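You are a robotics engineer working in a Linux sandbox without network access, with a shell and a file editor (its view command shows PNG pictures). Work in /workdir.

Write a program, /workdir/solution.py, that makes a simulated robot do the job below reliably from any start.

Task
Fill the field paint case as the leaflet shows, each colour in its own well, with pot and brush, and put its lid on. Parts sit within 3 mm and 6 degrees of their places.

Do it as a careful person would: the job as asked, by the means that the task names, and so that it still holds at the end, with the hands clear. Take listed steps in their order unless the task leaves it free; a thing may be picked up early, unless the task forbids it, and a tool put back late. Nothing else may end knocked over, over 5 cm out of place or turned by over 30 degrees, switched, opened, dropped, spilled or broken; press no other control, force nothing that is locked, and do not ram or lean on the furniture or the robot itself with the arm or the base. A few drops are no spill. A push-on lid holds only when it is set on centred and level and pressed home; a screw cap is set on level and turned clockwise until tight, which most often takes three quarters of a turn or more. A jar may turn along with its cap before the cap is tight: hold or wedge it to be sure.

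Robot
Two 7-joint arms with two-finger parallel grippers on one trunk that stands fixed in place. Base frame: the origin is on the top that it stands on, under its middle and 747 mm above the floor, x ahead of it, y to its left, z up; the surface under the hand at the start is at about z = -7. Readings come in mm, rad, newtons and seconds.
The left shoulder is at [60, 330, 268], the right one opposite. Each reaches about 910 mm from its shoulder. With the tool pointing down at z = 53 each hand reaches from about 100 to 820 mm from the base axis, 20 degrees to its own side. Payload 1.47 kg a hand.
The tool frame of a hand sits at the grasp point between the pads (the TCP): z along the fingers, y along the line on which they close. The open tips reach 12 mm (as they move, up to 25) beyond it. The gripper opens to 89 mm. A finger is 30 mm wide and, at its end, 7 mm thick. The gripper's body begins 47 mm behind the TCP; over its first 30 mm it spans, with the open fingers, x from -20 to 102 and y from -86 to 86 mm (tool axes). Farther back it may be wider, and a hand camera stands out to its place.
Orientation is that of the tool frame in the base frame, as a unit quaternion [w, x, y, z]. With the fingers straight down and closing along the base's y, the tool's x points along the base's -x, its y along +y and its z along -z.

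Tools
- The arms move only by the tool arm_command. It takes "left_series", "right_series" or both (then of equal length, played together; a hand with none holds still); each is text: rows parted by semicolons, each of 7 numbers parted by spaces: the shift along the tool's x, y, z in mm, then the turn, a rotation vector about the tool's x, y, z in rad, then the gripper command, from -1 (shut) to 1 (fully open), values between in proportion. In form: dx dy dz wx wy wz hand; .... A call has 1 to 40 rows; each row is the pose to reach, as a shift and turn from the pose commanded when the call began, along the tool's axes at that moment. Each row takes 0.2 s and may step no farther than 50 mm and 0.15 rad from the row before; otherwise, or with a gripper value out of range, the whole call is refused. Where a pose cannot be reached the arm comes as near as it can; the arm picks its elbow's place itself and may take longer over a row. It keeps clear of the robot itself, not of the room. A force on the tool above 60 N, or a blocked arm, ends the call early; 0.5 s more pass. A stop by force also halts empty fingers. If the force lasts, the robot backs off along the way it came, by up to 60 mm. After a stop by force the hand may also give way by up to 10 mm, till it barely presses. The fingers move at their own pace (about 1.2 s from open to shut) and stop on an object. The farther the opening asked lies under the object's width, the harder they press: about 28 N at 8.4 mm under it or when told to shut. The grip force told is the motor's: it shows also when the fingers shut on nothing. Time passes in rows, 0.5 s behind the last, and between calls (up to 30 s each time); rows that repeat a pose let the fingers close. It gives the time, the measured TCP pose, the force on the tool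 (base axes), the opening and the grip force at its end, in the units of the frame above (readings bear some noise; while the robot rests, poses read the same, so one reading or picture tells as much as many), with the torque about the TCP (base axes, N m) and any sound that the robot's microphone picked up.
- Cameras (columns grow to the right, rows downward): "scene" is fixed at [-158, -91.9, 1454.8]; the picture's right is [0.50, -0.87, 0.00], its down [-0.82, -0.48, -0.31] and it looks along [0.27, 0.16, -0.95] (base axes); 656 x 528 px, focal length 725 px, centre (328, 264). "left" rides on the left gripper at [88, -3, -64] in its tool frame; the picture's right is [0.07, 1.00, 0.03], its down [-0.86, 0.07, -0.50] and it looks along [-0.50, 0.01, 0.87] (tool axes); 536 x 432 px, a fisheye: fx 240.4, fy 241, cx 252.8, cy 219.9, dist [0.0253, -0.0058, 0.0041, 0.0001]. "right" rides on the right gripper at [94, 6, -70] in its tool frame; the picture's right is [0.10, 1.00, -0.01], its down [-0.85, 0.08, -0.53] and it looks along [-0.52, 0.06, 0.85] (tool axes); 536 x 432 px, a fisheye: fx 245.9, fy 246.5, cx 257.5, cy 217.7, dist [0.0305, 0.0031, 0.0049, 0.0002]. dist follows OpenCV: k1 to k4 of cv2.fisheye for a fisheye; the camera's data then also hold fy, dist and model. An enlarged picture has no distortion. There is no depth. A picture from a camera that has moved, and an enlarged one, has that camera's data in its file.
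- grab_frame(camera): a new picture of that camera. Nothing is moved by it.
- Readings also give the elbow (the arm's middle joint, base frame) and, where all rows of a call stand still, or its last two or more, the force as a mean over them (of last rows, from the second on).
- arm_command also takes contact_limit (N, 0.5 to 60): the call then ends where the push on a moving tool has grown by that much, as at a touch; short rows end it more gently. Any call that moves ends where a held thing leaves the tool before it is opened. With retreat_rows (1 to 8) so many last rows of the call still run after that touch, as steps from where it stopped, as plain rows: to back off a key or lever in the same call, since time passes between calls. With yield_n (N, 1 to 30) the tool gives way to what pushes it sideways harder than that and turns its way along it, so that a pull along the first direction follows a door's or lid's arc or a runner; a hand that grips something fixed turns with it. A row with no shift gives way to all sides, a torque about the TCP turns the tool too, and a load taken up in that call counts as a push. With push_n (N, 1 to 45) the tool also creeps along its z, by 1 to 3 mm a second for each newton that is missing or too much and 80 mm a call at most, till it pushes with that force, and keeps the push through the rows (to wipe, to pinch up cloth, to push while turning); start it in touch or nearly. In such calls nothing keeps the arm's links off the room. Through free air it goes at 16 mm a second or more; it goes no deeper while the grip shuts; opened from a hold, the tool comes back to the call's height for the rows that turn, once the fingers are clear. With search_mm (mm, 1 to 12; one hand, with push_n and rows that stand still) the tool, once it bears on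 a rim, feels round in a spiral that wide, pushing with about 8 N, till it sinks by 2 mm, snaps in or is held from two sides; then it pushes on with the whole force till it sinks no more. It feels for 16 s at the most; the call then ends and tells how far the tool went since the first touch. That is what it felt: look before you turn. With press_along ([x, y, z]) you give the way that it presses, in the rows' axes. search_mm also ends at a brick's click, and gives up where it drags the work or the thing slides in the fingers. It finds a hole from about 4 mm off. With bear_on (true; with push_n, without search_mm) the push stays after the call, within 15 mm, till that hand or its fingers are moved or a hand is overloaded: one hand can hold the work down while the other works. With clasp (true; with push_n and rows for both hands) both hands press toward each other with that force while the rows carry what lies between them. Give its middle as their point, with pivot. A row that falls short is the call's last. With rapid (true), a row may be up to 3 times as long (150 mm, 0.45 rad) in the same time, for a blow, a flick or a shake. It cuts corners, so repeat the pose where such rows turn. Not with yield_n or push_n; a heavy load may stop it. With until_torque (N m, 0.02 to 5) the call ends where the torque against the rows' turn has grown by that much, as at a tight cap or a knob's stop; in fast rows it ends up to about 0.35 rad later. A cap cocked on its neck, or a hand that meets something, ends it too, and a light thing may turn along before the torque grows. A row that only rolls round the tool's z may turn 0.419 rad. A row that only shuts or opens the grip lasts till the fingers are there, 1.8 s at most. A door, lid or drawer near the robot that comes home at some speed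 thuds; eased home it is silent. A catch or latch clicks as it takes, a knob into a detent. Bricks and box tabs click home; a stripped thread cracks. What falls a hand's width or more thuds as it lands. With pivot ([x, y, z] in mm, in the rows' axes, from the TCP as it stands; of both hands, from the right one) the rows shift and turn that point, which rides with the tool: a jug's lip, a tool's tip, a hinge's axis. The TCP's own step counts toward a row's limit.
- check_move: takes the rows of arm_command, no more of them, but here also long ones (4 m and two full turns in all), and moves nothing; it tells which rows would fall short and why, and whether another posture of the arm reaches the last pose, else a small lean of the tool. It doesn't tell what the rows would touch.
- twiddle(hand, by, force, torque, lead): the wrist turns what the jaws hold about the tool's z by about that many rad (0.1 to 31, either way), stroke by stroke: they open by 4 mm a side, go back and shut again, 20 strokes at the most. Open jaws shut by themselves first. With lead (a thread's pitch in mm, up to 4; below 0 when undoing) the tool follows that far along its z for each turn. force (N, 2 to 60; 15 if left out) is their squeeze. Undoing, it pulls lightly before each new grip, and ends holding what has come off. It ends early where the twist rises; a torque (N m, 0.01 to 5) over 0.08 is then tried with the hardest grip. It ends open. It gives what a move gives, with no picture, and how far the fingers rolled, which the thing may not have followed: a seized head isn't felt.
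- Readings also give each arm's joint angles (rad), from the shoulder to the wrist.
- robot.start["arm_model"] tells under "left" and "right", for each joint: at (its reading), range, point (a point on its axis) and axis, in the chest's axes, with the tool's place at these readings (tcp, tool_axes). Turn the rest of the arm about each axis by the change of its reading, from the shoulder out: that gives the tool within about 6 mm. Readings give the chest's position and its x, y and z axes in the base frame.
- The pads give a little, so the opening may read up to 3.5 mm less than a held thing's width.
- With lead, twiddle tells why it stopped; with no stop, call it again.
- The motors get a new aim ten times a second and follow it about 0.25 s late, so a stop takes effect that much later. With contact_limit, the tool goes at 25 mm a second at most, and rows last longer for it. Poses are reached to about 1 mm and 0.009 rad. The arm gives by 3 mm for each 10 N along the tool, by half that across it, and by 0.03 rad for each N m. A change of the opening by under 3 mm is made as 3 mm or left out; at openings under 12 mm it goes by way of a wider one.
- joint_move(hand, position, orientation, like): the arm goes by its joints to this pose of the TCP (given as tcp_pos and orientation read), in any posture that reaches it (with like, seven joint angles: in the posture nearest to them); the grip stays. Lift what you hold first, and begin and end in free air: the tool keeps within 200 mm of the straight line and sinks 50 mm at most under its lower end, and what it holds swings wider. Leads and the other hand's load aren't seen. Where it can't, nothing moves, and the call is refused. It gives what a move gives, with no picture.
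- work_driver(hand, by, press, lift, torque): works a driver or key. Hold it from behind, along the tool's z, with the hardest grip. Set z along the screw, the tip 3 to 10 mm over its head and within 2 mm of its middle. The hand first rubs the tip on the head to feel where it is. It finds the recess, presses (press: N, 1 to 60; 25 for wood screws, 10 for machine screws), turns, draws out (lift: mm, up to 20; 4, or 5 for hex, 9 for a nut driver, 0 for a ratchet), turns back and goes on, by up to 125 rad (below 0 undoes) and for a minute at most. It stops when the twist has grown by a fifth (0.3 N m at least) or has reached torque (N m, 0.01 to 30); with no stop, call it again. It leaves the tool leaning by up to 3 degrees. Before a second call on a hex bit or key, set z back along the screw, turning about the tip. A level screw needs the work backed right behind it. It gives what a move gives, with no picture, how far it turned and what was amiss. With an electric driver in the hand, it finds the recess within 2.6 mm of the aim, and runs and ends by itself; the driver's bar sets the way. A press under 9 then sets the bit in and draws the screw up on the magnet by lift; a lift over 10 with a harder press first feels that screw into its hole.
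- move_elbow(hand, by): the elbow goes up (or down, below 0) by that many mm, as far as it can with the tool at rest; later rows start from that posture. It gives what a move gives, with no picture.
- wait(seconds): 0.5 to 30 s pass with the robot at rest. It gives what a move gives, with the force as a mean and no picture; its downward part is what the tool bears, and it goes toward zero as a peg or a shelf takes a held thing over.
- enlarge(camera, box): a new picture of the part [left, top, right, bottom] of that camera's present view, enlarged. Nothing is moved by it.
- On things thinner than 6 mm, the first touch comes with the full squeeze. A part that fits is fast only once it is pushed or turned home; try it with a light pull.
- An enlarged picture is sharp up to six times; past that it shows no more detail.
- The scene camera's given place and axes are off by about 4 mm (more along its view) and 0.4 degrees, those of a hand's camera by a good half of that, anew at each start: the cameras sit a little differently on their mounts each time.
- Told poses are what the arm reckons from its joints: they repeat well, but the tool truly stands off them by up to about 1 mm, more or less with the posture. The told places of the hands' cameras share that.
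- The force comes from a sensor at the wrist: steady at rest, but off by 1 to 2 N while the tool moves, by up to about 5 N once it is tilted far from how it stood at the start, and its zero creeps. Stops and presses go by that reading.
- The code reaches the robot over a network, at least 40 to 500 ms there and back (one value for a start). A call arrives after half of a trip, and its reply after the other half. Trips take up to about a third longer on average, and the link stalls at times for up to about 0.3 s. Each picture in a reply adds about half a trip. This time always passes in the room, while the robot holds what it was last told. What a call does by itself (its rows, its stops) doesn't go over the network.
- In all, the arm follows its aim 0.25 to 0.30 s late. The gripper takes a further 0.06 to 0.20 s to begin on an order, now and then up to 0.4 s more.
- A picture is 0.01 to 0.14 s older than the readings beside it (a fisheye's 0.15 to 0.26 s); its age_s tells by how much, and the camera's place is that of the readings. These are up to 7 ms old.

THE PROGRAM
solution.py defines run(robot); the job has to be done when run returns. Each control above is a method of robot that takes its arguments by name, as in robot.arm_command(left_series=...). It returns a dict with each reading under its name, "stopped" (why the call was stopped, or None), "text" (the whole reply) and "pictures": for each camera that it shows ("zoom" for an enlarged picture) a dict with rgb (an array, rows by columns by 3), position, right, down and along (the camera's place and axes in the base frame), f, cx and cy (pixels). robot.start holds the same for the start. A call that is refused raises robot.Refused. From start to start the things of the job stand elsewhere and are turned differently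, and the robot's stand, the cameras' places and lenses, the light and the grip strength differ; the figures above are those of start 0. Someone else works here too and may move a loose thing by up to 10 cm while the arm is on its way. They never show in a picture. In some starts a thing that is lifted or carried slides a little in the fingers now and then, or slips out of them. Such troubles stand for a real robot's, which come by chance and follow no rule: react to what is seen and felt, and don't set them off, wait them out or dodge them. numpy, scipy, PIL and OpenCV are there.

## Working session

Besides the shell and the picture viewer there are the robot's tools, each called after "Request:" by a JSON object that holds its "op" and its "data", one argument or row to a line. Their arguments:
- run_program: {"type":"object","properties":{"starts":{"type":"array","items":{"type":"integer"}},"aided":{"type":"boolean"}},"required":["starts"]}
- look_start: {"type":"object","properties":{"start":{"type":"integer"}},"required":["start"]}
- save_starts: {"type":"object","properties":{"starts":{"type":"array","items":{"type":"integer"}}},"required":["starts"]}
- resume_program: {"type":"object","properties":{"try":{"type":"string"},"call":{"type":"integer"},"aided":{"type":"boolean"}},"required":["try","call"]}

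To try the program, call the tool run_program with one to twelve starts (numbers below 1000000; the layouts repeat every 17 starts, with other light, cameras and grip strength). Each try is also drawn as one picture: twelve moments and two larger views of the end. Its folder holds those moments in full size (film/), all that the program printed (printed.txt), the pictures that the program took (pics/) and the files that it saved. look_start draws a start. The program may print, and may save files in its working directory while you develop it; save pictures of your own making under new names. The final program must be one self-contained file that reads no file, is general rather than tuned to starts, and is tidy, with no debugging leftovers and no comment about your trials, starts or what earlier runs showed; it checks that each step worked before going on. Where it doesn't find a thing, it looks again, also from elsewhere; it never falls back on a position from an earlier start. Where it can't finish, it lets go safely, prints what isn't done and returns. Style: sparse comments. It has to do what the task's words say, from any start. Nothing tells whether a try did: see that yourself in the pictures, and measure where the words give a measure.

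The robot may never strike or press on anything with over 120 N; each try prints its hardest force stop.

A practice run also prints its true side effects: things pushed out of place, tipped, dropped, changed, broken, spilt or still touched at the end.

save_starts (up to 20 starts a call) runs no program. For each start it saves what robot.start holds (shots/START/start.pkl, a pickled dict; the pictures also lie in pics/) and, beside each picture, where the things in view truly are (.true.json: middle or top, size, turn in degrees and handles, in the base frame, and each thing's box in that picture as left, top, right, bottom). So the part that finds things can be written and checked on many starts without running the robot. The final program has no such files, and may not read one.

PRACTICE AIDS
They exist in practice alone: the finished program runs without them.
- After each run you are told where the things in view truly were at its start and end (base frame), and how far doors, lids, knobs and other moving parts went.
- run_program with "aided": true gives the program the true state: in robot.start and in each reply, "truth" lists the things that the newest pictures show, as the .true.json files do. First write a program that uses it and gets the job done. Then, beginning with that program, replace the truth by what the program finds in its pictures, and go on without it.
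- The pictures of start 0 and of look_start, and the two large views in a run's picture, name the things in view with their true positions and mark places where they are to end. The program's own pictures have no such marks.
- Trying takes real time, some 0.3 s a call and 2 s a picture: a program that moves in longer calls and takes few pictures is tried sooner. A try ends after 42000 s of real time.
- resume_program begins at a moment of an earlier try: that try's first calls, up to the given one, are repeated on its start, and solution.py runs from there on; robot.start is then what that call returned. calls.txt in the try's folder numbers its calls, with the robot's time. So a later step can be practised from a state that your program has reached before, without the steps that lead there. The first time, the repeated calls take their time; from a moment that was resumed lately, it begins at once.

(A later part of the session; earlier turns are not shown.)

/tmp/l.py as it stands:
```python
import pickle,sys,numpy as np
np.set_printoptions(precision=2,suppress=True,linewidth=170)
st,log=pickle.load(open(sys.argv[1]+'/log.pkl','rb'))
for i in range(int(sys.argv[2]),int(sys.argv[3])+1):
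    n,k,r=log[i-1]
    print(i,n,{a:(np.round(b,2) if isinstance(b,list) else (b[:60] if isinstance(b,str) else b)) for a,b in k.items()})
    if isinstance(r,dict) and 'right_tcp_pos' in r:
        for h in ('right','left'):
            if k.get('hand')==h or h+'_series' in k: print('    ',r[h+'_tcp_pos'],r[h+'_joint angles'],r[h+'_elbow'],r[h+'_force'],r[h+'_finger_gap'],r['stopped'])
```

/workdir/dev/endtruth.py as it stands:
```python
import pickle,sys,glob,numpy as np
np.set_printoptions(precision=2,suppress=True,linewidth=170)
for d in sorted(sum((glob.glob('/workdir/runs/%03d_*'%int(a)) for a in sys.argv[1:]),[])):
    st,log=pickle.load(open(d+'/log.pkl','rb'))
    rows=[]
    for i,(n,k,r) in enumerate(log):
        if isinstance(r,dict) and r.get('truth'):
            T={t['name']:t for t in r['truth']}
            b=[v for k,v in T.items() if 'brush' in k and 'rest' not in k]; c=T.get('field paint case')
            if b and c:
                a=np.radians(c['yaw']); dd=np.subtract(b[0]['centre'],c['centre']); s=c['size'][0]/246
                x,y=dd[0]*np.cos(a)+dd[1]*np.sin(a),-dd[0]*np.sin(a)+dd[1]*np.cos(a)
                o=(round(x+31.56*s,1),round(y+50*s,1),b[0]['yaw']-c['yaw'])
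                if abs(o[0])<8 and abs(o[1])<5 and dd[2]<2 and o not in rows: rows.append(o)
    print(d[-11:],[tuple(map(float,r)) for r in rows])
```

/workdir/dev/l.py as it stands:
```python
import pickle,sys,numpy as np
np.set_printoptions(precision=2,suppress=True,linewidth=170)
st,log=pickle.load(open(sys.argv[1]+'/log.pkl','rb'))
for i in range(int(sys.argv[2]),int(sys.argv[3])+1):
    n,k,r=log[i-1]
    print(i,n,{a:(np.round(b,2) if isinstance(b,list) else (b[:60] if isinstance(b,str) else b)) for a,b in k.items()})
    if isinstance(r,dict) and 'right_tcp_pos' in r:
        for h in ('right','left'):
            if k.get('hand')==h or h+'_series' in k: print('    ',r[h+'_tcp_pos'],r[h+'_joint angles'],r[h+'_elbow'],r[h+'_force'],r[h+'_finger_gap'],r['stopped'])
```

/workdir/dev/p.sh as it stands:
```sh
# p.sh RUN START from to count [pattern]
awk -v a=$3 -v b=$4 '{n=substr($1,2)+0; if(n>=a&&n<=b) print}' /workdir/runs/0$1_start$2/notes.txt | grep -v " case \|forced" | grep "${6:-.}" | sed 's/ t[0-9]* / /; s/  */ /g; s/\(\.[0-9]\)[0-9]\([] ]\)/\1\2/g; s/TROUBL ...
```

Request:
{"op": "run_program", "data": {
  "starts": [46,47,48,49,50,51,52,53,54,55,56,57],
  "aided": true
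}}

```text
start 46: the program ran to its end; ended at 826 s after 810 calls; force stops 1, the hardest at 60 N; side effects: none; picture: runs/040_start46/film.png
truly, at the start (base frame, mm): large yellow paint pan middle [304.0, -396.0, 7.0], turned -125.0 degrees; large orange paint pan middle [187.0, -324.0, -4.0], turned -153.0 degrees; large red paint pan middle [319.0, 166.0, 7.0], turned -106.0 degrees; large pink paint pan middle [166.0, 269.0, 7.0], turned 140.0 degrees; large purple paint pan middle [257.0, -340.0, 7.0], turned 121.0 degrees; large blue paint pan middle [104.0, 58.0, -4.0], turned -11.0 degrees; large teal paint pan middle [273.0, -280.0, 7.0], turned 44.0 degrees; large green paint pan middle [173.0, 198.0, 7.0], turned 1.0 degrees; large beige paint pan middle [168.0, -146.0, -4.0], turned -175.0 degrees; large brown paint pan middle [275.0, -225.0, 7.0], turned 88.0 degrees; large grey paint pan middle [255.0, 137.0, 7.0], turned 66.0 degrees; large black paint pan middle [294.0, 255.0, 7.0], turned 47.0 degrees; steel water pot middle [389.0, 177.0, 11.0], turned 98.0 degrees; red travel brush middle [388.0, 75.0, 12.0], turned -80.0 degrees; paint case lid middle [439.0, -308.0, 15.0], turned 110.0 degrees; paint work board middle [347.0, -69.0, 1.0], turned -80.0 degrees
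truly, at the end (base frame, mm): large yellow paint pan middle [302.0, 54.0, 11.0], turned -80.0 degrees; large orange paint pan middle [307.0, 28.0, 11.0], turned -80.0 degrees; large red paint pan middle [311.0, 3.0, 11.0], turned -80.0 degrees; large pink paint pan middle [316.0, -23.0, 11.0], turned 100.0 degrees; large purple paint pan middle [320.0, -49.0, 11.0], turned 100.0 degrees; large blue paint pan middle [324.0, -75.0, 11.0], turned -80.0 degrees; large teal paint pan middle [254.0, 45.0, 11.0], turned 100.0 degrees; large green paint pan middle [258.0, 20.0, 11.0], turned 100.0 degrees; large beige paint pan middle [263.0, -6.0, 11.0], turned 100.0 degrees; large brown paint pan middle [267.0, -31.0, 11.0], turned 100.0 degrees; large grey paint pan middle [272.0, -57.0, 11.0], turned 100.0 degrees; large black paint pan middle [276.0, -83.0, 11.0], turned -80.0 degrees; steel water pot middle [308.0, -127.0, 15.0], turned 80.0 degrees; red travel brush middle [226.0, -27.0, 11.0], turned -80.0 degrees; paint case lid middle [279.0, -47.0, 36.0], turned 100.0 degrees; teal t-shirt middle [270.0, 527.0, 21.0], its own corners (two of the hem, then the upper outer ends) [[190.0, 534.0, -8.0], [265.0, 497.0, -5.0], [273.0, 441.0, -8.0], [201.0, 605.0, -8.0]], the middle of its top edge [372.0, 520.0, 0.0], 18% lying open
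Done: the case is filled and its lid is on.
real 934 s, cpu 55 s, 285 MB

start 47: the program ran to its end; ended at 917 s after 816 calls; force stops 0; side effects: none; picture: runs/040_start47/film.png
truly, at the start (base frame, mm): large yellow paint pan middle [340.0, 212.0, 15.0], turned -11.0 degrees; large orange paint pan middle [361.0, -422.0, 15.0], turned -48.0 degrees; large red paint pan middle [218.0, 215.0, 15.0], turned -30.0 degrees; large pink paint pan middle [229.0, -302.0, 5.0], turned -82.0 degrees; large purple paint pan middle [234.0, -244.0, 5.0], turned -90.0 degrees; large blue paint pan middle [124.0, -6.0, 5.0], turned 102.0 degrees; large teal paint pan middle [333.0, 278.0, 10.0], turned -135.0 degrees; large green paint pan middle [364.0, -342.0, 15.0], turned -138.0 degrees; large beige paint pan middle [210.0, -63.0, 5.0], turned -159.0 degrees; large brown paint pan middle [242.0, 83.0, 15.0], turned -144.0 degrees; large grey paint pan middle [331.0, -283.0, 15.0], turned 31.0 degrees; large black paint pan middle [185.0, 251.0, 5.0], turned -86.0 degrees; steel water pot middle [464.0, 165.0, 19.0], turned -179.0 degrees; red travel brush middle [436.0, 37.0, 21.0], turned -79.0 degrees; paint case lid middle [517.0, -349.0, 24.0], turned 108.0 degrees; paint case leaflet middle [664.0, -59.0, 132.0], turned -79.0 degrees
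truly, at the end (base frame, mm): large yellow paint pan middle [349.0, 13.0, 20.0], turned -79.0 degrees; large orange paint pan middle [354.0, -13.0, 20.0], turned 101.0 degrees; large red paint pan middle [359.0, -39.0, 20.0], turned -79.0 degrees; large pink paint pan middle [364.0, -65.0, 20.0], turned 101.0 degrees; large purple paint pan middle [369.0, -91.0, 20.0], turned 101.0 degrees; large blue paint pan middle [374.0, -117.0, 20.0], turned 101.0 degrees; large teal paint pan middle [300.0, 4.0, 20.0], turned 101.0 degrees; large green paint pan middle [305.0, -22.0, 20.0], turned -79.0 degrees; large beige paint pan middle [310.0, -48.0, 20.0], turned -79.0 degrees; large brown paint pan middle [315.0, -74.0, 20.0], turned -79.0 degrees; large grey paint pan middle [319.0, -100.0, 20.0], turned 101.0 degrees; large black paint pan middle [325.0, -126.0, 20.0], turned -80.0 degrees; steel water pot middle [358.0, -170.0, 24.0], turned -171.0 degrees; red travel brush middle [272.0, -69.0, 20.0], turned -79.0 degrees; paint case lid middle [327.0, -90.0, 45.0], turned 101.0 degrees; teal t-shirt middle [312.0, 484.0, 29.0], its own corners (two of the hem, then the upper outer ends) [[232.0, 490.0, 1.0], [306.0, 454.0, 4.0], [316.0, 398.0, 0.0], [241.0, 561.0, 0.0]], the middle of its top edge [413.0, 478.0, 8.0], 18% lying open
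Done: the case is filled and its lid is on.
real 974 s, cpu 57 s, 285 MB

start 48: the program ran to its end; ended at 838 s after 793 calls; force stops 0; side effects: none; picture: runs/040_start48/film.png
truly, at the start (base frame, mm): large yellow paint pan middle [130.0, 566.0, 3.0], turned 106.0 degrees; large orange paint pan middle [106.0, 87.0, 3.0], turned -110.0 degrees; large red paint pan middle [292.0, 179.0, 13.0], turned -144.0 degrees; large pink paint pan middle [365.0, 661.0, 13.0], turned 175.0 degrees; large purple paint pan middle [273.0, 676.0, 13.0], turned -148.0 degrees; large blue paint pan middle [194.0, 523.0, 3.0], turned 76.0 degrees; large teal paint pan middle [258.0, 133.0, 13.0], turned -42.0 degrees; large green paint pan middle [258.0, 612.0, 13.0], turned 161.0 degrees; large beige paint pan middle [156.0, 206.0, 3.0], turned -1.0 degrees; large brown paint pan middle [299.0, 18.0, 13.0], turned 103.0 degrees; large grey paint pan middle [231.0, 77.0, 13.0], turned 177.0 degrees; large black paint pan middle [277.0, 517.0, 13.0], turned 92.0 degrees; steel water pot middle [483.0, 527.0, 17.0], turned 129.0 degrees; red travel brush middle [440.0, 449.0, 18.0], turned 89.0 degrees; paint case lid middle [425.0, 61.0, 22.0], turned 99.0 degrees; folded teal t-shirt middle [143.0, 1030.0, 28.0], turned -90.0 degrees
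truly, at the end (base frame, mm): large yellow paint pan middle [349.0, 445.0, 18.0], turned 88.0 degrees; large orange paint pan middle [349.0, 419.0, 18.0], turned -91.0 degrees; large red paint pan middle [347.0, 392.0, 18.0], turned -92.0 degrees; large pink paint pan middle [347.0, 366.0, 18.0], turned -92.0 degrees; large purple paint pan middle [346.0, 339.0, 18.0], turned -91.0 degrees; large blue paint pan middle [345.0, 313.0, 18.0], turned -91.0 degrees; large teal paint pan middle [299.0, 446.0, 18.0], turned 88.0 degrees; large green paint pan middle [298.0, 420.0, 18.0], turned -92.0 degrees; large beige paint pan middle [298.0, 394.0, 18.0], turned 88.0 degrees; large brown paint pan middle [297.0, 367.0, 18.0], turned -92.0 degrees; large grey paint pan middle [296.0, 341.0, 18.0], turned -91.0 degrees; large black paint pan middle [296.0, 314.0, 18.0], turned -92.0 degrees; steel water pot middle [319.0, 264.0, 22.0], turned 35.0 degrees; red travel brush middle [256.0, 381.0, 18.0], turned -92.0 degrees; paint case lid middle [306.0, 348.0, 43.0], turned 88.0 degrees; field paint case middle [306.0, 349.0, 21.0], turned -92.0 degrees
Done: the case is filled and its lid is on.
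real 928 s, cpu 65 s, 291 MB

start 49: the program ran to its end; ended at 1078 s after 941 calls; force stops 0; side effects: none; picture: runs/040_start49/film.png
truly, at the start (base frame, mm): large yellow paint pan middle [287.0, 334.0, 13.0], turned -17.0 degrees; large orange paint pan middle [238.0, -257.0, 13.0], turned 31.0 degrees; large red paint pan middle [327.0, 306.0, 13.0], turned 49.0 degrees; large pink paint pan middle [119.0, -210.0, 2.0], turned -6.0 degrees; large purple paint pan middle [304.0, -327.0, 13.0], turned -42.0 degrees; large blue paint pan middle [59.0, 83.0, 2.0], turned 153.0 degrees; large teal paint pan middle [284.0, 253.0, 13.0], turned -44.0 degrees; large green paint pan middle [169.0, -304.0, 2.0], turned -112.0 degrees; large beige paint pan middle [184.0, 314.0, 13.0], turned 22.0 degrees; large brown paint pan middle [244.0, -353.0, 13.0], turned 142.0 degrees; large grey paint pan middle [226.0, -214.0, 13.0], turned -52.0 degrees; large black paint pan middle [234.0, 366.0, 8.0], turned -169.0 degrees; steel water pot middle [358.0, 240.0, 17.0], turned 61.0 degrees; red travel brush middle [401.0, 110.0, 18.0], turned 94.0 degrees; paint case lid middle [440.0, -300.0, 22.0], turned 93.0 degrees; paint work board middle [343.0, -39.0, 7.0], turned -86.0 degrees
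truly, at the end (base frame, mm): large yellow paint pan middle [306.0, 95.0, 18.0], turned -86.0 degrees; large orange paint pan middle [308.0, 67.0, 18.0], turned -86.0 degrees; large red paint pan middle [310.0, 39.0, 18.0], turned -86.0 degrees; large pink paint pan middle [312.0, 11.0, 18.0], turned -85.0 degrees; large purple paint pan middle [314.0, -16.0, 18.0], turned 95.0 degrees; large blue paint pan middle [316.0, -44.0, 18.0], turned -86.0 degrees; large teal paint pan middle [253.0, 91.0, 18.0], turned -85.0 degrees; large green paint pan middle [256.0, 63.0, 18.0], turned -85.0 degrees; large beige paint pan middle [258.0, 36.0, 18.0], turned 94.0 degrees; large brown paint pan middle [259.0, 7.0, 18.0], turned 95.0 degrees; large grey paint pan middle [262.0, -20.0, 18.0], turned -86.0 degrees; large black paint pan middle [263.0, -48.0, 18.0], turned 94.0 degrees; steel water pot middle [293.0, -98.0, 22.0], turned 11.0 degrees; red travel brush middle [216.0, 17.0, 18.0], turned -86.0 degrees; paint case lid middle [270.0, -11.0, 44.0], turned 94.0 degrees; teal t-shirt middle [326.0, 561.0, 26.0], its own corners (two of the hem, then the upper outer ends) [[247.0, 576.0, -2.0], [317.0, 532.0, 1.0], [320.0, 475.0, -3.0], [264.0, 646.0, -3.0]], the middle of its top edge [425.0, 544.0, 5.0], 18% lying open
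Done: the case is filled and its lid is on.
real 1129 s, cpu 73 s, 288 MB

start 50: the program ran to its end; ended at 882 s after 839 calls; force stops 0; side effects: none; picture: runs/040_start50/film.png
truly, at the start (base frame, mm): large yellow paint pan middle [156.0, 170.0, 2.0], turned 13.0 degrees; large orange paint pan middle [172.0, -287.0, 13.0], turned -19.0 degrees; large red paint pan middle [73.0, 181.0, 2.0], turned -2.0 degrees; large pink paint pan middle [417.0, 352.0, 13.0], turned -79.0 degrees; large purple paint pan middle [70.0, -219.0, 2.0], turned -156.0 degrees; large blue paint pan middle [257.0, -156.0, 13.0], turned -88.0 degrees; large teal paint pan middle [441.0, 250.0, 13.0], turned 37.0 degrees; large green paint pan middle [400.0, 191.0, 13.0], turned 12.0 degrees; large beige paint pan middle [244.0, -245.0, 13.0], turned -159.0 degrees; large brown paint pan middle [310.0, 206.0, 13.0], turned -141.0 degrees; large grey paint pan middle [52.0, -82.0, 2.0], turned 80.0 degrees; large black paint pan middle [243.0, -326.0, 13.0], turned 65.0 degrees; steel water pot middle [504.0, 274.0, 17.0], turned 90.0 degrees; red travel brush middle [455.0, 113.0, 18.0], turned 80.0 degrees; paint case lid middle [397.0, -287.0, 22.0], turned 84.0 degrees; paint case leaflet middle [630.0, -63.0, 128.0], turned -100.0 degrees
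truly, at the end (base frame, mm): large yellow paint pan middle [360.0, 122.0, 17.0], turned 81.0 degrees; large orange paint pan middle [355.0, 95.0, 17.0], turned -99.0 degrees; large red paint pan middle [351.0, 68.0, 17.0], turned -99.0 degrees; large pink paint pan middle [346.0, 41.0, 17.0], turned -99.0 degrees; large purple paint pan middle [342.0, 14.0, 17.0], turned -99.0 degrees; large blue paint pan middle [338.0, -13.0, 17.0], turned -100.0 degrees; large teal paint pan middle [309.0, 131.0, 17.0], turned -99.0 degrees; large green paint pan middle [304.0, 104.0, 17.0], turned -99.0 degrees; large beige paint pan middle [300.0, 77.0, 17.0], turned -99.0 degrees; large brown paint pan middle [295.0, 49.0, 17.0], turned 81.0 degrees; large grey paint pan middle [291.0, 22.0, 17.0], turned 82.0 degrees; large black paint pan middle [286.0, -5.0, 17.0], turned 81.0 degrees; steel water pot middle [303.0, -59.0, 22.0], turned 22.0 degrees; red travel brush middle [256.0, 69.0, 17.0], turned -99.0 degrees; paint case lid middle [301.0, 29.0, 43.0], turned 81.0 degrees; folded teal t-shirt middle [243.0, 726.0, 27.0], turned -99.0 degrees
Done: the case is filled and its lid is on.
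real 962 s, cpu 62 s, 282 MB

start 51: the program ran to its end; ended at 863 s after 820 calls; force stops 0; side effects: none; picture: runs/040_start51/film.png
truly, at the start (base frame, mm): large yellow paint pan middle [131.0, 149.0, -1.0], turned 134.0 degrees; large orange paint pan middle [308.0, 295.0, 10.0], turned -134.0 degrees; large red paint pan middle [309.0, 205.0, 10.0], turned 67.0 degrees; large pink paint pan middle [265.0, -250.0, 10.0], turned -129.0 degrees; large purple paint pan middle [219.0, -309.0, 10.0], turned -14.0 degrees; large blue paint pan middle [186.0, 231.0, 7.0], turned -86.0 degrees; large teal paint pan middle [293.0, -126.0, 10.0], turned -165.0 degrees; large green paint pan middle [85.0, -115.0, -1.0], turned 13.0 degrees; large beige paint pan middle [103.0, -185.0, -1.0], turned -125.0 degrees; large brown paint pan middle [243.0, 408.0, 8.0], turned -47.0 degrees; large grey paint pan middle [167.0, -75.0, -1.0], turned 170.0 degrees; large black paint pan middle [359.0, 411.0, 6.0], turned 133.0 degrees; steel water pot middle [447.0, 307.0, 14.0], turned -21.0 degrees; red travel brush middle [420.0, 151.0, 15.0], turned 89.0 degrees; paint case lid middle [432.0, -238.0, 19.0], turned 90.0 degrees; paint case leaflet middle [621.0, 5.0, 125.0], turned -91.0 degrees
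truly, at the end (base frame, mm): large yellow paint pan middle [328.0, 146.0, 14.0], turned 89.0 degrees; large orange paint pan middle [328.0, 119.0, 14.0], turned 89.0 degrees; large red paint pan middle [327.0, 91.0, 14.0], turned -91.0 degrees; large pink paint pan middle [326.0, 64.0, 14.0], turned -91.0 degrees; large purple paint pan middle [326.0, 36.0, 14.0], turned -91.0 degrees; large blue paint pan middle [325.0, 9.0, 14.0], turned 89.0 degrees; large teal paint pan middle [276.0, 147.0, 14.0], turned -91.0 degrees; large green paint pan middle [276.0, 120.0, 14.0], turned 89.0 degrees; large beige paint pan middle [276.0, 92.0, 14.0], turned -91.0 degrees; large brown paint pan middle [275.0, 65.0, 14.0], turned -91.0 degrees; large grey paint pan middle [274.0, 38.0, 14.0], turned -91.0 degrees; large black paint pan middle [273.0, 10.0, 14.0], turned 88.0 degrees; steel water pot middle [298.0, -41.0, 19.0], turned -74.0 degrees; red travel brush middle [233.0, 79.0, 14.0], turned -91.0 degrees; paint case lid middle [284.0, 46.0, 40.0], turned 89.0 degrees; teal t-shirt middle [388.0, 609.0, 23.0], its own corners (two of the hem, then the upper outer ends) [[311.0, 632.0, -6.0], [376.0, 581.0, -3.0], [374.0, 524.0, -6.0], [335.0, 699.0, -6.0]], the middle of its top edge [486.0, 583.0, 2.0], 18% lying open
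Done: the case is filled and its lid is on.
real 929 s, cpu 56 s, 274 MB

start 52: the program ran to its end; ended at 1072 s after 914 calls; force stops 0; side effects: none; picture: runs/040_start52/film.png
truly, at the start (base frame, mm): large yellow paint pan middle [308.0, 674.0, 7.0], turned 90.0 degrees; large orange paint pan middle [97.0, 122.0, 2.0], turned -118.0 degrees; large red paint pan middle [198.0, -51.0, 13.0], turned -71.0 degrees; large pink paint pan middle [286.0, 15.0, 13.0], turned 97.0 degrees; large purple paint pan middle [250.0, 134.0, 13.0], turned 126.0 degrees; large blue paint pan middle [362.0, 630.0, 13.0], turned 10.0 degrees; large teal paint pan middle [137.0, 482.0, 2.0], turned 35.0 degrees; large green paint pan middle [266.0, 522.0, 13.0], turned 5.0 degrees; large beige paint pan middle [331.0, 493.0, 13.0], turned 39.0 degrees; large brown paint pan middle [249.0, 679.0, 7.0], turned 83.0 degrees; large grey paint pan middle [141.0, 28.0, 2.0], turned -73.0 degrees; large black paint pan middle [249.0, -85.0, 13.0], turned 15.0 degrees; steel water pot middle [459.0, 550.0, 17.0], turned 59.0 degrees; red travel brush middle [441.0, 396.0, 14.0], turned 102.0 degrees; paint case lid middle [404.0, 31.0, 22.0], turned 92.0 degrees; paint case leaflet middle [622.0, 248.0, 129.0], turned -94.0 degrees
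truly, at the end (base frame, mm): large yellow paint pan middle [339.0, 401.0, 17.0], turned 85.0 degrees; large orange paint pan middle [336.0, 374.0, 17.0], turned -95.0 degrees; large red paint pan middle [334.0, 347.0, 17.0], turned 85.0 degrees; large pink paint pan middle [332.0, 320.0, 17.0], turned -95.0 degrees; large purple paint pan middle [330.0, 292.0, 17.0], turned 86.0 degrees; large blue paint pan middle [327.0, 266.0, 17.0], turned -95.0 degrees; large teal paint pan middle [288.0, 404.0, 17.0], turned 85.0 degrees; large green paint pan middle [286.0, 378.0, 17.0], turned 85.0 degrees; large beige paint pan middle [284.0, 351.0, 17.0], turned 85.0 degrees; large brown paint pan middle [281.0, 324.0, 17.0], turned 85.0 degrees; large grey paint pan middle [279.0, 297.0, 17.0], turned -95.0 degrees; large black paint pan middle [276.0, 270.0, 17.0], turned 86.0 degrees; steel water pot middle [297.0, 218.0, 22.0], turned -36.0 degrees; red travel brush middle [241.0, 342.0, 17.0], turned -95.0 degrees; paint case lid middle [289.0, 305.0, 43.0], turned 85.0 degrees; teal t-shirt middle [422.0, 863.0, 26.0], its own corners (two of the hem, then the upper outer ends) [[346.0, 889.0, -2.0], [409.0, 835.0, 1.0], [404.0, 779.0, -3.0], [374.0, 956.0, -3.0]], the middle of its top edge [518.0, 831.0, 5.0], 18% lying open
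Done: the case is filled and its lid is on.
real 1109 s, cpu 70 s, 293 MB

start 53: the program ran to its end; ended at 949 s after 850 calls; force stops 0; side effects: none; picture: runs/040_start53/film.png
truly, at the start (base frame, mm): large yellow paint pan middle [209.0, 156.0, 10.0], turned 174.0 degrees; large orange paint pan middle [253.0, -380.0, 10.0], turned 28.0 degrees; large red paint pan middle [147.0, -2.0, -1.0], turned 49.0 degrees; large pink paint pan middle [282.0, -361.0, 10.0], turned 32.0 degrees; large purple paint pan middle [137.0, -413.0, -1.0], turned 120.0 degrees; large blue paint pan middle [252.0, -437.0, 10.0], turned -86.0 degrees; large teal paint pan middle [168.0, 57.0, -1.0], turned -141.0 degrees; large green paint pan middle [172.0, -139.0, -1.0], turned -1.0 degrees; large beige paint pan middle [122.0, -254.0, -1.0], turned -51.0 degrees; large brown paint pan middle [250.0, 67.0, 10.0], turned 173.0 degrees; large grey paint pan middle [370.0, 129.0, 10.0], turned -135.0 degrees; large black paint pan middle [275.0, 264.0, 6.0], turned -3.0 degrees; steel water pot middle [451.0, 125.0, 14.0], turned -134.0 degrees; red travel brush middle [417.0, 19.0, 15.0], turned -86.0 degrees; paint case lid middle [432.0, -353.0, 19.0], turned 102.0 degrees; paint work board middle [359.0, -125.0, 4.0], turned -86.0 degrees
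truly, at the end (base frame, mm): large yellow paint pan middle [326.0, 7.0, 15.0], turned 94.0 degrees; large orange paint pan middle [328.0, -20.0, 15.0], turned 93.0 degrees; large red paint pan middle [329.0, -46.0, 15.0], turned 93.0 degrees; large pink paint pan middle [331.0, -73.0, 15.0], turned 94.0 degrees; large purple paint pan middle [333.0, -100.0, 15.0], turned -86.0 degrees; large blue paint pan middle [335.0, -127.0, 15.0], turned 94.0 degrees; large teal paint pan middle [275.0, 4.0, 15.0], turned -86.0 degrees; large green paint pan middle [277.0, -23.0, 15.0], turned 94.0 degrees; large beige paint pan middle [279.0, -50.0, 15.0], turned -86.0 degrees; large brown paint pan middle [281.0, -76.0, 15.0], turned -86.0 degrees; large grey paint pan middle [282.0, -104.0, 15.0], turned 93.0 degrees; large black paint pan middle [284.0, -131.0, 15.0], turned -86.0 degrees; steel water pot middle [313.0, -179.0, 19.0], turned -135.0 degrees; red travel brush middle [238.0, -65.0, 14.0], turned -86.0 degrees; paint case lid middle [291.0, -95.0, 40.0], turned 94.0 degrees; teal t-shirt middle [345.0, 475.0, 23.0], its own corners (two of the hem, then the upper outer ends) [[267.0, 491.0, -5.0], [336.0, 446.0, -2.0], [339.0, 389.0, -6.0], [284.0, 560.0, -6.0]], the middle of its top edge [445.0, 457.0, 2.0], 18% lying open
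Done: the case is filled and its lid is on.
real 995 s, cpu 61 s, 281 MB

start 54: the program ran to its end; ended at 904 s after 898 calls; force stops 0; side effects: none; picture: runs/040_start54/film.png
truly, at the start (base frame, mm): large yellow paint pan middle [233.0, -176.0, 10.0], turned -52.0 degrees; large orange paint pan middle [299.0, 305.0, 10.0], turned 5.0 degrees; large red paint pan middle [109.0, 70.0, 0.0], turned 79.0 degrees; large pink paint pan middle [206.0, 263.0, 10.0], turned -130.0 degrees; large purple paint pan middle [115.0, -179.0, 0.0], turned 153.0 degrees; large blue paint pan middle [250.0, 332.0, 10.0], turned 104.0 degrees; large teal paint pan middle [225.0, 183.0, 10.0], turned -78.0 degrees; large green paint pan middle [230.0, -300.0, 0.0], turned 165.0 degrees; large beige paint pan middle [299.0, -181.0, 10.0], turned 10.0 degrees; large brown paint pan middle [169.0, 366.0, 0.0], turned 101.0 degrees; large grey paint pan middle [159.0, 30.0, 0.0], turned 7.0 degrees; large black paint pan middle [376.0, -329.0, 10.0], turned 121.0 degrees; steel water pot middle [354.0, 240.0, 14.0], turned 51.0 degrees; red travel brush middle [402.0, 131.0, 16.0], turned -80.0 degrees; paint case lid middle [476.0, -249.0, 19.0], turned -80.0 degrees; paint case leaflet middle [628.0, 30.0, 126.0], turned -80.0 degrees
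truly, at the end (base frame, mm): large yellow paint pan middle [313.0, 112.0, 15.0], turned -79.0 degrees; large orange paint pan middle [318.0, 86.0, 15.0], turned -79.0 degrees; large red paint pan middle [323.0, 60.0, 15.0], turned -79.0 degrees; large pink paint pan middle [328.0, 33.0, 15.0], turned -79.0 degrees; large purple paint pan middle [333.0, 7.0, 15.0], turned -79.0 degrees; large blue paint pan middle [339.0, -19.0, 15.0], turned 101.0 degrees; large teal paint pan middle [263.0, 103.0, 15.0], turned -79.0 degrees; large green paint pan middle [268.0, 76.0, 15.0], turned -80.0 degrees; large beige paint pan middle [273.0, 50.0, 15.0], turned 101.0 degrees; large brown paint pan middle [279.0, 24.0, 15.0], turned 101.0 degrees; large grey paint pan middle [283.0, -2.0, 15.0], turned -79.0 degrees; large black paint pan middle [289.0, -29.0, 15.0], turned -79.0 degrees; steel water pot middle [323.0, -73.0, 19.0], turned 31.0 degrees; red travel brush middle [236.0, 28.0, 15.0], turned -79.0 degrees; paint case lid middle [291.0, 7.0, 40.0], turned -79.0 degrees; teal t-shirt middle [283.0, 577.0, 24.0], its own corners (two of the hem, then the upper outer ends) [[202.0, 584.0, -5.0], [277.0, 547.0, -2.0], [286.0, 491.0, -5.0], [213.0, 655.0, -5.0]], the middle of its top edge [384.0, 570.0, 3.0], 18% lying open
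Done: the case is filled and its lid is on.
real 1024 s, cpu 87 s, 274 MB

start 55: the program ran to its end; ended at 981 s after 819 calls; force stops 0; side effects: none; picture: runs/040_start55/film.png
truly, at the start (base frame, mm): large yellow paint pan middle [389.0, 401.0, 0.0], turned 159.0 degrees; large orange paint pan middle [370.0, 269.0, 10.0], turned 69.0 degrees; large red paint pan middle [217.0, 200.0, 0.0], turned 163.0 degrees; large pink paint pan middle [230.0, -280.0, 10.0], turned 127.0 degrees; large purple paint pan middle [60.0, -137.0, 0.0], turned -80.0 degrees; large blue paint pan middle [188.0, 126.0, 0.0], turned -58.0 degrees; large teal paint pan middle [249.0, -357.0, 10.0], turned 13.0 degrees; large green paint pan middle [229.0, -167.0, 10.0], turned -103.0 degrees; large beige paint pan middle [119.0, -155.0, 0.0], turned -150.0 degrees; large brown paint pan middle [298.0, 346.0, 10.0], turned -120.0 degrees; large grey paint pan middle [192.0, 24.0, 0.0], turned 75.0 degrees; large black paint pan middle [395.0, 308.0, 10.0], turned 151.0 degrees; steel water pot middle [528.0, 263.0, 14.0], turned -63.0 degrees; red travel brush middle [450.0, 114.0, 15.0], turned 83.0 degrees; paint case lid middle [408.0, -262.0, 19.0], turned 83.0 degrees; paint case leaflet middle [626.0, -124.0, 127.0], turned -97.0 degrees
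truly, at the end (base frame, mm): large yellow paint pan middle [359.0, 119.0, 15.0], turned 82.0 degrees; large orange paint pan middle [356.0, 93.0, 15.0], turned -97.0 degrees; large red paint pan middle [353.0, 67.0, 15.0], turned -97.0 degrees; large pink paint pan middle [350.0, 41.0, 15.0], turned 83.0 degrees; large purple paint pan middle [346.0, 15.0, 15.0], turned -97.0 degrees; large blue paint pan middle [343.0, -11.0, 15.0], turned -97.0 degrees; large teal paint pan middle [310.0, 125.0, 15.0], turned -97.0 degrees; large green paint pan middle [307.0, 100.0, 15.0], turned -97.0 degrees; large beige paint pan middle [303.0, 73.0, 15.0], turned -97.0 degrees; large brown paint pan middle [300.0, 47.0, 15.0], turned 83.0 degrees; large grey paint pan middle [297.0, 21.0, 15.0], turned 83.0 degrees; large black paint pan middle [294.0, -5.0, 15.0], turned 82.0 degrees; steel water pot middle [312.0, -57.0, 19.0], turned -129.0 degrees; red travel brush middle [262.0, 65.0, 15.0], turned -97.0 degrees; paint case lid middle [307.0, 28.0, 40.0], turned 83.0 degrees; folded teal t-shirt middle [213.0, 722.0, 25.0], turned -96.0 degrees
Done: the case is filled and its lid is on.
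real 1017 s, cpu 57 s, 278 MB

start 56: the program ran to its end; ended at 902 s after 854 calls; force stops 0; side effects: none; picture: runs/040_start56/film.png
truly, at the start (base frame, mm): large yellow paint pan middle [264.0, 305.0, 11.0], turned -152.0 degrees; large orange paint pan middle [297.0, 218.0, 11.0], turned -67.0 degrees; large red paint pan middle [117.0, 101.0, 0.0], turned 67.0 degrees; large pink paint pan middle [198.0, -206.0, 0.0], turned 164.0 degrees; large purple paint pan middle [348.0, 212.0, 11.0], turned 167.0 degrees; large blue paint pan middle [163.0, 179.0, 0.0], turned 122.0 degrees; large teal paint pan middle [318.0, -373.0, 11.0], turned 41.0 degrees; large green paint pan middle [103.0, -229.0, 0.0], turned 116.0 degrees; large beige paint pan middle [191.0, -117.0, 0.0], turned 173.0 degrees; large brown paint pan middle [178.0, 251.0, 11.0], turned -153.0 degrees; large grey paint pan middle [336.0, -231.0, 11.0], turned -111.0 degrees; large black paint pan middle [336.0, -275.0, 11.0], turned -98.0 degrees; steel water pot middle [387.0, 311.0, 15.0], turned 26.0 degrees; red travel brush middle [426.0, 118.0, 14.0], turned 111.0 degrees; paint case lid middle [463.0, -286.0, 20.0], turned 103.0 degrees; paint work board middle [369.0, -42.0, 5.0], turned -83.0 degrees
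truly, at the end (base frame, mm): large yellow paint pan middle [335.0, 84.0, 16.0], turned -83.0 degrees; large orange paint pan middle [338.0, 57.0, 16.0], turned -83.0 degrees; large red paint pan middle [341.0, 30.0, 16.0], turned 97.0 degrees; large pink paint pan middle [345.0, 3.0, 16.0], turned 97.0 degrees; large purple paint pan middle [348.0, -23.0, 16.0], turned 97.0 degrees; large blue paint pan middle [351.0, -50.0, 16.0], turned 97.0 degrees; large teal paint pan middle [284.0, 78.0, 16.0], turned 97.0 degrees; large green paint pan middle [287.0, 51.0, 16.0], turned -83.0 degrees; large beige paint pan middle [291.0, 24.0, 16.0], turned -84.0 degrees; large brown paint pan middle [294.0, -3.0, 16.0], turned -83.0 degrees; large grey paint pan middle [297.0, -29.0, 16.0], turned -83.0 degrees; large black paint pan middle [300.0, -56.0, 16.0], turned -83.0 degrees; steel water pot middle [332.0, -103.0, 20.0], turned -18.0 degrees; red travel brush middle [251.0, 5.0, 15.0], turned -83.0 degrees; paint case lid middle [306.0, -20.0, 41.0], turned 97.0 degrees; teal t-shirt middle [325.0, 557.0, 24.0], its own corners (two of the hem, then the upper outer ends) [[246.0, 568.0, -4.0], [318.0, 527.0, -1.0], [323.0, 471.0, -5.0], [260.0, 639.0, -5.0]], the middle of its top edge [426.0, 544.0, 3.0], 18% lying open
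Done: the case is filled and its lid is on.
real 964 s, cpu 58 s, 274 MB

start 57: the program ran to its end; ended at 878 s after 777 calls; force stops 0; side effects: none; picture: runs/040_start57/film.png
truly, at the start (base frame, mm): large yellow paint pan middle [266.0, 201.0, 12.0], turned 113.0 degrees; large orange paint pan middle [206.0, -156.0, 12.0], turned 120.0 degrees; large red paint pan middle [149.0, 224.0, 2.0], turned -162.0 degrees; large pink paint pan middle [174.0, -10.0, 2.0], turned 100.0 degrees; large purple paint pan middle [399.0, 300.0, 12.0], turned -177.0 degrees; large blue paint pan middle [191.0, -296.0, 12.0], turned 123.0 degrees; large teal paint pan middle [380.0, 235.0, 12.0], turned 73.0 degrees; large green paint pan middle [117.0, -144.0, 2.0], turned -98.0 degrees; large beige paint pan middle [355.0, 327.0, 12.0], turned 118.0 degrees; large brown paint pan middle [130.0, 141.0, 2.0], turned 81.0 degrees; large grey paint pan middle [158.0, -100.0, 2.0], turned 157.0 degrees; large black paint pan middle [180.0, -251.0, 12.0], turned 76.0 degrees; steel water pot middle [557.0, 233.0, 17.0], turned 74.0 degrees; red travel brush middle [456.0, 96.0, 18.0], turned -100.0 degrees; paint case lid middle [392.0, -293.0, 21.0], turned -99.0 degrees; field paint case middle [302.0, 14.0, 20.0], turned -100.0 degrees
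truly, at the end (base frame, mm): large yellow paint pan middle [362.0, 106.0, 17.0], turned 80.0 degrees; large orange paint pan middle [357.0, 79.0, 17.0], turned 80.0 degrees; large red paint pan middle [352.0, 52.0, 17.0], turned -100.0 degrees; large pink paint pan middle [347.0, 25.0, 17.0], turned -99.0 degrees; large purple paint pan middle [343.0, -2.0, 17.0], turned 80.0 degrees; large blue paint pan middle [338.0, -29.0, 17.0], turned -100.0 degrees; large teal paint pan middle [311.0, 115.0, 17.0], turned 80.0 degrees; large green paint pan middle [306.0, 88.0, 17.0], turned 81.0 degrees; large beige paint pan middle [301.0, 61.0, 17.0], turned 80.0 degrees; large brown paint pan middle [297.0, 34.0, 17.0], turned 80.0 degrees; large grey paint pan middle [292.0, 7.0, 17.0], turned -100.0 degrees; large black paint pan middle [286.0, -20.0, 17.0], turned -101.0 degrees; steel water pot middle [303.0, -75.0, 21.0], turned 5.0 degrees; red travel brush middle [257.0, 54.0, 17.0], turned -100.0 degrees; paint case lid middle [302.0, 14.0, 43.0], turned -100.0 degrees; folded teal t-shirt middle [247.0, 711.0, 27.0], turned -99.0 degrees
Done: the case is filled and its lid is on.
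real 922 s, cpu 57 s, 280 MB
```

```bash
cd /workdir; cp solution.py dev/sol_040.py; for s in 46 47 48 49 50 51 52 53 54 55 56 57; do echo "== $s  $(grep -c stopover runs/040_start$s/notes.txt) stopovers, $(grep -c move_elbow runs/040_start$s/calls.txt) elbow; lid: $(grep pressed runs/040_start$s/notes.txt | tail -1 | cut -c1-80)"; grep "TROUBLE\|ASKEW" runs/040_start$s/notes.txt | cut -c1-190; done; python3 dev/endtruth.py 040 | cut -c1-200
```

```text
== 46  3 stopovers, 1 elbow; lid: #801 t815 pressed 0.23 [-0.3 -1.8  2.3] 14.80
#786 t795 TROUBLE stopped in row 16 (right hand): the force on the tool passed its limit at 60 N (the readings are from after the stop); the commanded pose is now the measured one
== 47  3 stopovers, 1 elbow; lid: #807 t906 pressed -3.22 [-0.1 -0.7  2.2] 15.30
#342 t381 TROUBLE the pan 5 is not where it was
== 48  2 stopovers, 0 elbow; lid: #785 t829 pressed -2.94 [-1.7 -0.5  5.2] 15.10
#487 t501 TROUBLE the right hand cannot get at the pan 9
== 49  4 stopovers, 1 elbow; lid: #932 t1066 pressed -2.63 [0.8 1.1 1.5] 16.00
#251 t271 TROUBLE the pan 2 did not go in
#326 t346 TROUBLE the left hand cannot get at the pan 4
#367 t386 TROUBLE the left hand cannot get at the pan 4
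== 50  4 stopovers, 0 elbow; lid: #830 t871 pressed -3.26 [ 0.7 -0.6  1.2] 15.50
== 51  3 stopovers, 0 elbow; lid: #811 t852 pressed -1.58 [0.5 0.7 0. ] 15.70
#319 t317 TROUBLE the pan 4 lies otherwise than it seemed
== 52  4 stopovers, 3 elbow; lid: #905 t1060 pressed -2.94 [-1.2 -1.3  1.7] 15.20
#193 t207 TROUBLE the pan 1 lies otherwise than it seemed
#278 t310 TROUBLE the pan 2 lies otherwise than it seemed
#582 t669 TROUBLE the pan 10 lies otherwise than it seemed
#608 t698 TROUBLE stopped in row 7 (left hand): the held thing left the tool; the commanded pose is now the measured one
== 53  2 stopovers, 0 elbow; lid: #841 t937 pressed -2.64 [-0.4  0.2  2.1] 15.20
#246 t257 TROUBLE the pan 3 is not where it was
#505 t561 TROUBLE the pan 9 lies otherwise than it seemed
#754 t844 TROUBLE stopped in row 6 (left hand): the held thing left the tool; the commanded pose is now the measured one
== 54  3 stopovers, 0 elbow; lid: #889 t894 pressed -3.23 [0.3 0.2 2.6] 15.20
#587 t594 TROUBLE the left hand cannot get at the pan 10
#700 t692 TROUBLE the pan 11 lies otherwise than it seemed
== 55  3 stopovers, 1 elbow; lid: #810 t969 pressed -2.98 [ 0.1 -1.1  3.2] 14.70
#556 t666 TROUBLE stopped in row 9 (right hand): the held thing left the tool; the commanded pose is now the measured one
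== 56  3 stopovers, 0 elbow; lid: #845 t890 pressed -3.07 [-0.2 -0.6  3.4] 15.10
#483 t516 TROUBLE the fingers missed the pan 8
#499 t528 TROUBLE the pan 8 is not where it was
#549 t578 TROUBLE the pan 9 lies otherwise than it seemed
== 57  2 stopovers, 0 elbow; lid: #768 t866 pressed -2.90 [-1.1 -0.9  4. ] 15.60
#632 t714 TROUBLE the left hand fell short
040_start46 [(1.0, 0.4, 0.0), (2.0, 0.3, 0.0)]
040_start47 [(0.5, 0.0, -1.0), (0.5, 0.0, 0.0), (0.3, -1.0, 0.0)]
040_start48 [(1.2, -1.3, 0.0)]
040_start49 [(1.2, -0.7, 0.0), (1.1, -1.7, 0.0), (2.2, -0.7, 0.0)]
040_start50 [(0.2, 1.1, 0.0), (0.4, 0.1, 0.0)]
040_start51 [(0.5, 0.1, 0.0), (0.5, 1.1, 0.0), (-0.5, 1.0, 0.0), (-0.5, 0.0, 0.0), (1.5, 0.1, 0.0)]
040_start52 [(-0.5, -0.0, 0.0), (-0.4, -1.0, 0.0)]
040_start53 [(-0.6, -0.0, 0.0), (-0.6, -1.0, 0.0)]
040_start54 [(1.0, 0.8, 0.0), (1.9, 0.6, 0.0)]
040_start55 [(0.2, -0.6, 0.0), (1.2, -0.5, 0.0), (0.1, 0.4, 0.0)]
040_start56 [(0.8, 1.3, 0.0), (0.6, -0.7, 0.0)]
040_start57 [(1.0, 0.4, 0.0), (1.2, -0.6, 0.0)]
```

```bash
cd /workdir; tail -22 runs/040_start46/notes.txt | cut -c1-170; python3 dev/l.py runs/040_start46 783 803 | cut -c1-200 | grep -v "enlarge\|check_move"; sh dev/p.sh 040 57 620 645 20;  python3 dev/l.py runs/040_start57 628 634 | cut -c1-260
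```

```text
#761 t762 exam pan 12 [275.68 -83.46  11.9 ] 0.82 0.01 [-0.   0.1 -0.   0.   0.   0.5]
#761 t762 inspect pan 12 ok [ 0.2 -0.1 -0.5 -0.   0.   0.5]
#762 t762 exam brush [225.29 -25.82  11.62] 0.84 0.01 [ 1.6  0.  -0.  -0.  -0.   0. ]
#762 t762 inspect brush ok [ 1.6  0.  -0.   0.  -0.   0. ]
#763 t762 exam pot [ 307.53 -126.99   15.9 ] 0.76 0.00 [ 0.1 -0.1 -0.   0.   0.  74. ]
#763 t762 inspect pot ok [-0.  -0.   0.1 -0.   0.   0. ]
#765 t762 grip lid right 5.99 14.81 8.00 [  0.   0. -29.   0.   0. -90.]
#771 t772 exam lid [ 438.85 -307.56   10.51] 0.93 0.03 [ 0.   0.1  0.3 -0.   0.  -0. ]
#775 t777 gap 14.80 [ 0.2 -0.5  0.3]
#781 t783 held lid 0.66 [-0.1 -0.2  0.2  0.1 -0.1  0.1] 14.80
#782 t783 case 0.83 [-0.5  0.  -0.5 -0.  -0.   0. ]
#785 t792 insert lid 0.60 [-0.6 -0.9  1. ] [ 0.1 -0.5  0.6 -0.1 -0.1  0.1]
#786 t795 STOP stopped in row 16 (right hand): the force on the tool passed its limit at 60 N (the readings are from after the stop); the commanded pose is now the m
#786 t795 TROUBLE stopped in row 16 (right hand): the force on the tool passed its limit at 60 N (the readings are from after the stop); the commanded pose is now the mea
#793 t801 held lid 0.65 [-0.   0.7  3.2 -0.1 -0.  -0. ] 14.80
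#794 t801 case 0.84 [ 0.2  0.3  0.1 -0.  -0.   0. ]
#796 t802 held lid 0.62 [ 0.  0. -0. -0. -0.  0.] 14.80
#797 t802 case 0.82 [-0. -0. -0. -0. -0.  0.]
#800 t811 insert lid 0.32 [-0.9 -0.9  2.2] [ 0.7 -0.4  0.3 -0.2 -0.   0.1]
#801 t815 pressed 0.23 [-0.3 -1.8  2.3] 14.80
#806 t820 exam lid [279.1  -47.73  30.46] 0.93 0.12 [ 0.9  0.2  0.7 -0.1  0.1  0. ]
#806 t820 SEATED lid [-0.8 -0.1  0.6 -0.   0.   0. ]
784 arm_command {'right_series': '3.00265 -0.13942 3.69173 0.00131 -0.00219 0.00010 -1.00000;6', 'contact_limit': 7}
     [277.9, -46.4, 72.7] [0.41, -0.084, 0.503, 2.635, 0.126, 0.588, 0.642] [69.0, -297.9, 564.1] [0.1, -0.6, -2.2] 14.8 None
785 arm_command {'right_series': '0.02241 0.01335 0.78528 0.00000 0.00000 0.00000 -1.00000;0.0'}
     [279.0, -47.4, 59.8] [0.403, -0.044, 0.515, 2.649, 0.04, 0.531, 0.712] [80.0, -292.8, 562.9] [-0.6, -0.9, 1.0] 14.8 None
786 arm_command {'right_series': '-0.00109 -0.00177 0.99355 0.00000 0.00000 0.00000 -1.00000;-', 'contact_limit': np.float64(43.0)}
     [279.7, -47.2, 56.6] [0.4, -0.028, 0.515, 2.648, 0.028, 0.52, 0.721] [83.9, -292.1, 562.0] [-0.2, -1.2, 1.5] 14.8 stopped in row 16 (right hand): the force on the tool passed its limit at 60 N (t
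787 arm_command {'right_series': '0.00000 0.00000 0.00000 0.00000 0.00000 0.00000 -1.00000;0.0'}
     [279.9, -46.9, 56.8] [0.4, -0.028, 0.515, 2.646, 0.028, 0.52, 0.721] [83.9, -292.1, 562.0] [-0.4, -0.8, -0.3] 14.8 None
788 arm_command {'right_series': '0.00000 0.00000 -8.33333 0.00000 0.00000 0.00000 -1.00000;0.'}
     [279.3, -47.2, 80.8] [0.412, -0.113, 0.51, 2.634, 0.098, 0.611, 0.67] [61.1, -301.9, 564.0] [-0.2, -0.7, -2.6] 14.8 None
791 arm_command {'right_series': '0.00000 0.00000 0.00000 0.00000 0.00000 0.00000 -1.00000;-6.'}
     [238.5, -53.4, 117.7] [0.506, -0.337, 0.51, 2.688, 0.229, 0.764, 0.656] [0.8, -334.1, 560.0] [0.0, -0.6, -2.7] 14.8 None
792 arm_command {'right_series': '0.00000 0.00000 0.00000 0.00000 0.00000 0.00000 -1.00000'}
     [239.0, -53.1, 117.9] [0.504, -0.337, 0.51, 2.688, 0.229, 0.764, 0.656] [1.1, -333.0, 560.1] [0.1, -0.5, -2.3] 14.8 None
795 arm_command {'right_series': '0.00000 0.00000 0.00000 0.00000 0.00000 0.00000 -1.00000'}
     [239.0, -53.1, 117.9] [0.504, -0.337, 0.51, 2.688, 0.229, 0.764, 0.656] [1.1, -333.0, 560.1] [0.3, -0.7, -2.3] 14.8 None
799 arm_command {'right_series': '2.99223 0.10559 3.60283 -0.00138 0.00196 -0.00005 -1.00000;5', 'contact_limit': 7}
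     [281.2, -47.9, 67.8] [0.389, -0.072, 0.539, 2.646, 0.0, 0.553, 0.757] [72.0, -295.9, 563.9] [-0.1, -0.6, -2.3] 14.8 None
800 arm_command {'right_series': '-0.02237 -0.01648 0.78522 0.00000 0.00000 0.00000 -1.00000;-'}
     [279.8, -46.8, 56.4] [0.384, -0.028, 0.531, 2.646, 0.024, 0.52, 0.724] [84.0, -291.0, 561.8] [-0.9, -0.9, 2.2] 14.8 None
801 arm_command {'right_series': '0.00106 -0.00253 0.99354 0.00000 0.00000 0.00000 -1.00000;0.', 'contact_limit': np.float64(41.8)}
     [280.1, -46.5, 56.3] [0.38, -0.026, 0.534, 2.644, 0.021, 0.522, 0.728] [85.0, -291.0, 562.2] [-0.3, -1.8, 2.3] 14.8 stopped in row 15 (right hand): the force on the tool changed by as much as was
802 arm_command {'right_series': '-0.00078 0.00184 -0.72512 0.00000 0.00000 0.00000 -1.00000'}
     [280.1, -46.5, 56.4] [0.38, -0.026, 0.534, 2.644, 0.021, 0.522, 0.726] [85.0, -291.0, 562.2] [-0.1, -1.4, 0.6] 14.8 None
803 arm_command {'right_series': '0.00000 0.00000 0.00000 0.00000 0.00000 0.00000 -0.55380'}
     [279.4, -47.3, 56.5] [0.382, -0.03, 0.534, 2.648, 0.026, 0.522, 0.723] [84.0, -292.0, 561.9] [0.0, -0.6, 0.2] 19.5 None

628 check_move {'left_series': '-0.59552 -0.42372 14.68232 0.00063 0.00000 0.00512 0.28717;-'}
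629 arm_command {'left_series': '-0.59553 -0.42246 12.68232 0.00063 0.00000 0.00512 0.10699;-'}
     [182.2, -243.8, 58.8] [1.241, 0.538, 0.117, 1.859, -0.005, 0.641, 2.66] [117.0, 144.1, 493.0] [0.0, 0.1, 0.2] 49.0 None
630 arm_command {'left_series': '0.00000 -0.00000 4.40000 0.00000 0.00000 0.00000 0.10699;0.0', 'contact_limit': 7}
     [182.2, -246.9, 37.4] [1.248, 0.586, 0.11, 1.848, -0.009, 0.6, 2.662] [120.2, 133.3, 483.1] [0.1, 0.1, 0.3] 49.0 None
631 arm_command {'left_series': '0.00000 0.00000 0.00000 0.00000 0.00000 0.00000 -1.00000'}
     [181.8, -246.7, 37.8] [1.248, 0.585, 0.11, 1.85, -0.009, 0.6, 2.662] [120.1, 133.9, 484.0] [0.2, 0.6, 0.7] 33.1 None
632 arm_command {'left_series': '-0.73121 -0.00000 -5.95528 0.00000 0.00000 0.00000 -1.00000;'}
     [181.6, -246.3, 42.7] [1.248, 0.574, 0.112, 1.852, -0.007, 0.611, 2.662] [119.0, 135.9, 486.1] [0.2, 0.0, 0.0] 33.1 None
633 arm_command {'left_series': '0.00000 0.00000 0.00000 0.00000 0.00000 0.00000 -1.00000;0.0'}
     [181.7, -246.5, 42.8] [1.248, 0.574, 0.112, 1.852, -0.007, 0.609, 2.662] [119.0, 135.9, 486.1] [0.2, 0.1, -0.1] 33.1 None
634 check_move {'left_series': '0.80754 0.35901 -29.54922 0.00037 0.00037 -0.00769 -1.00000;'}awk: fatal: cannot open file `/workdir/runs/0040_start57/notes.txt' for reading: No such file or directory
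```

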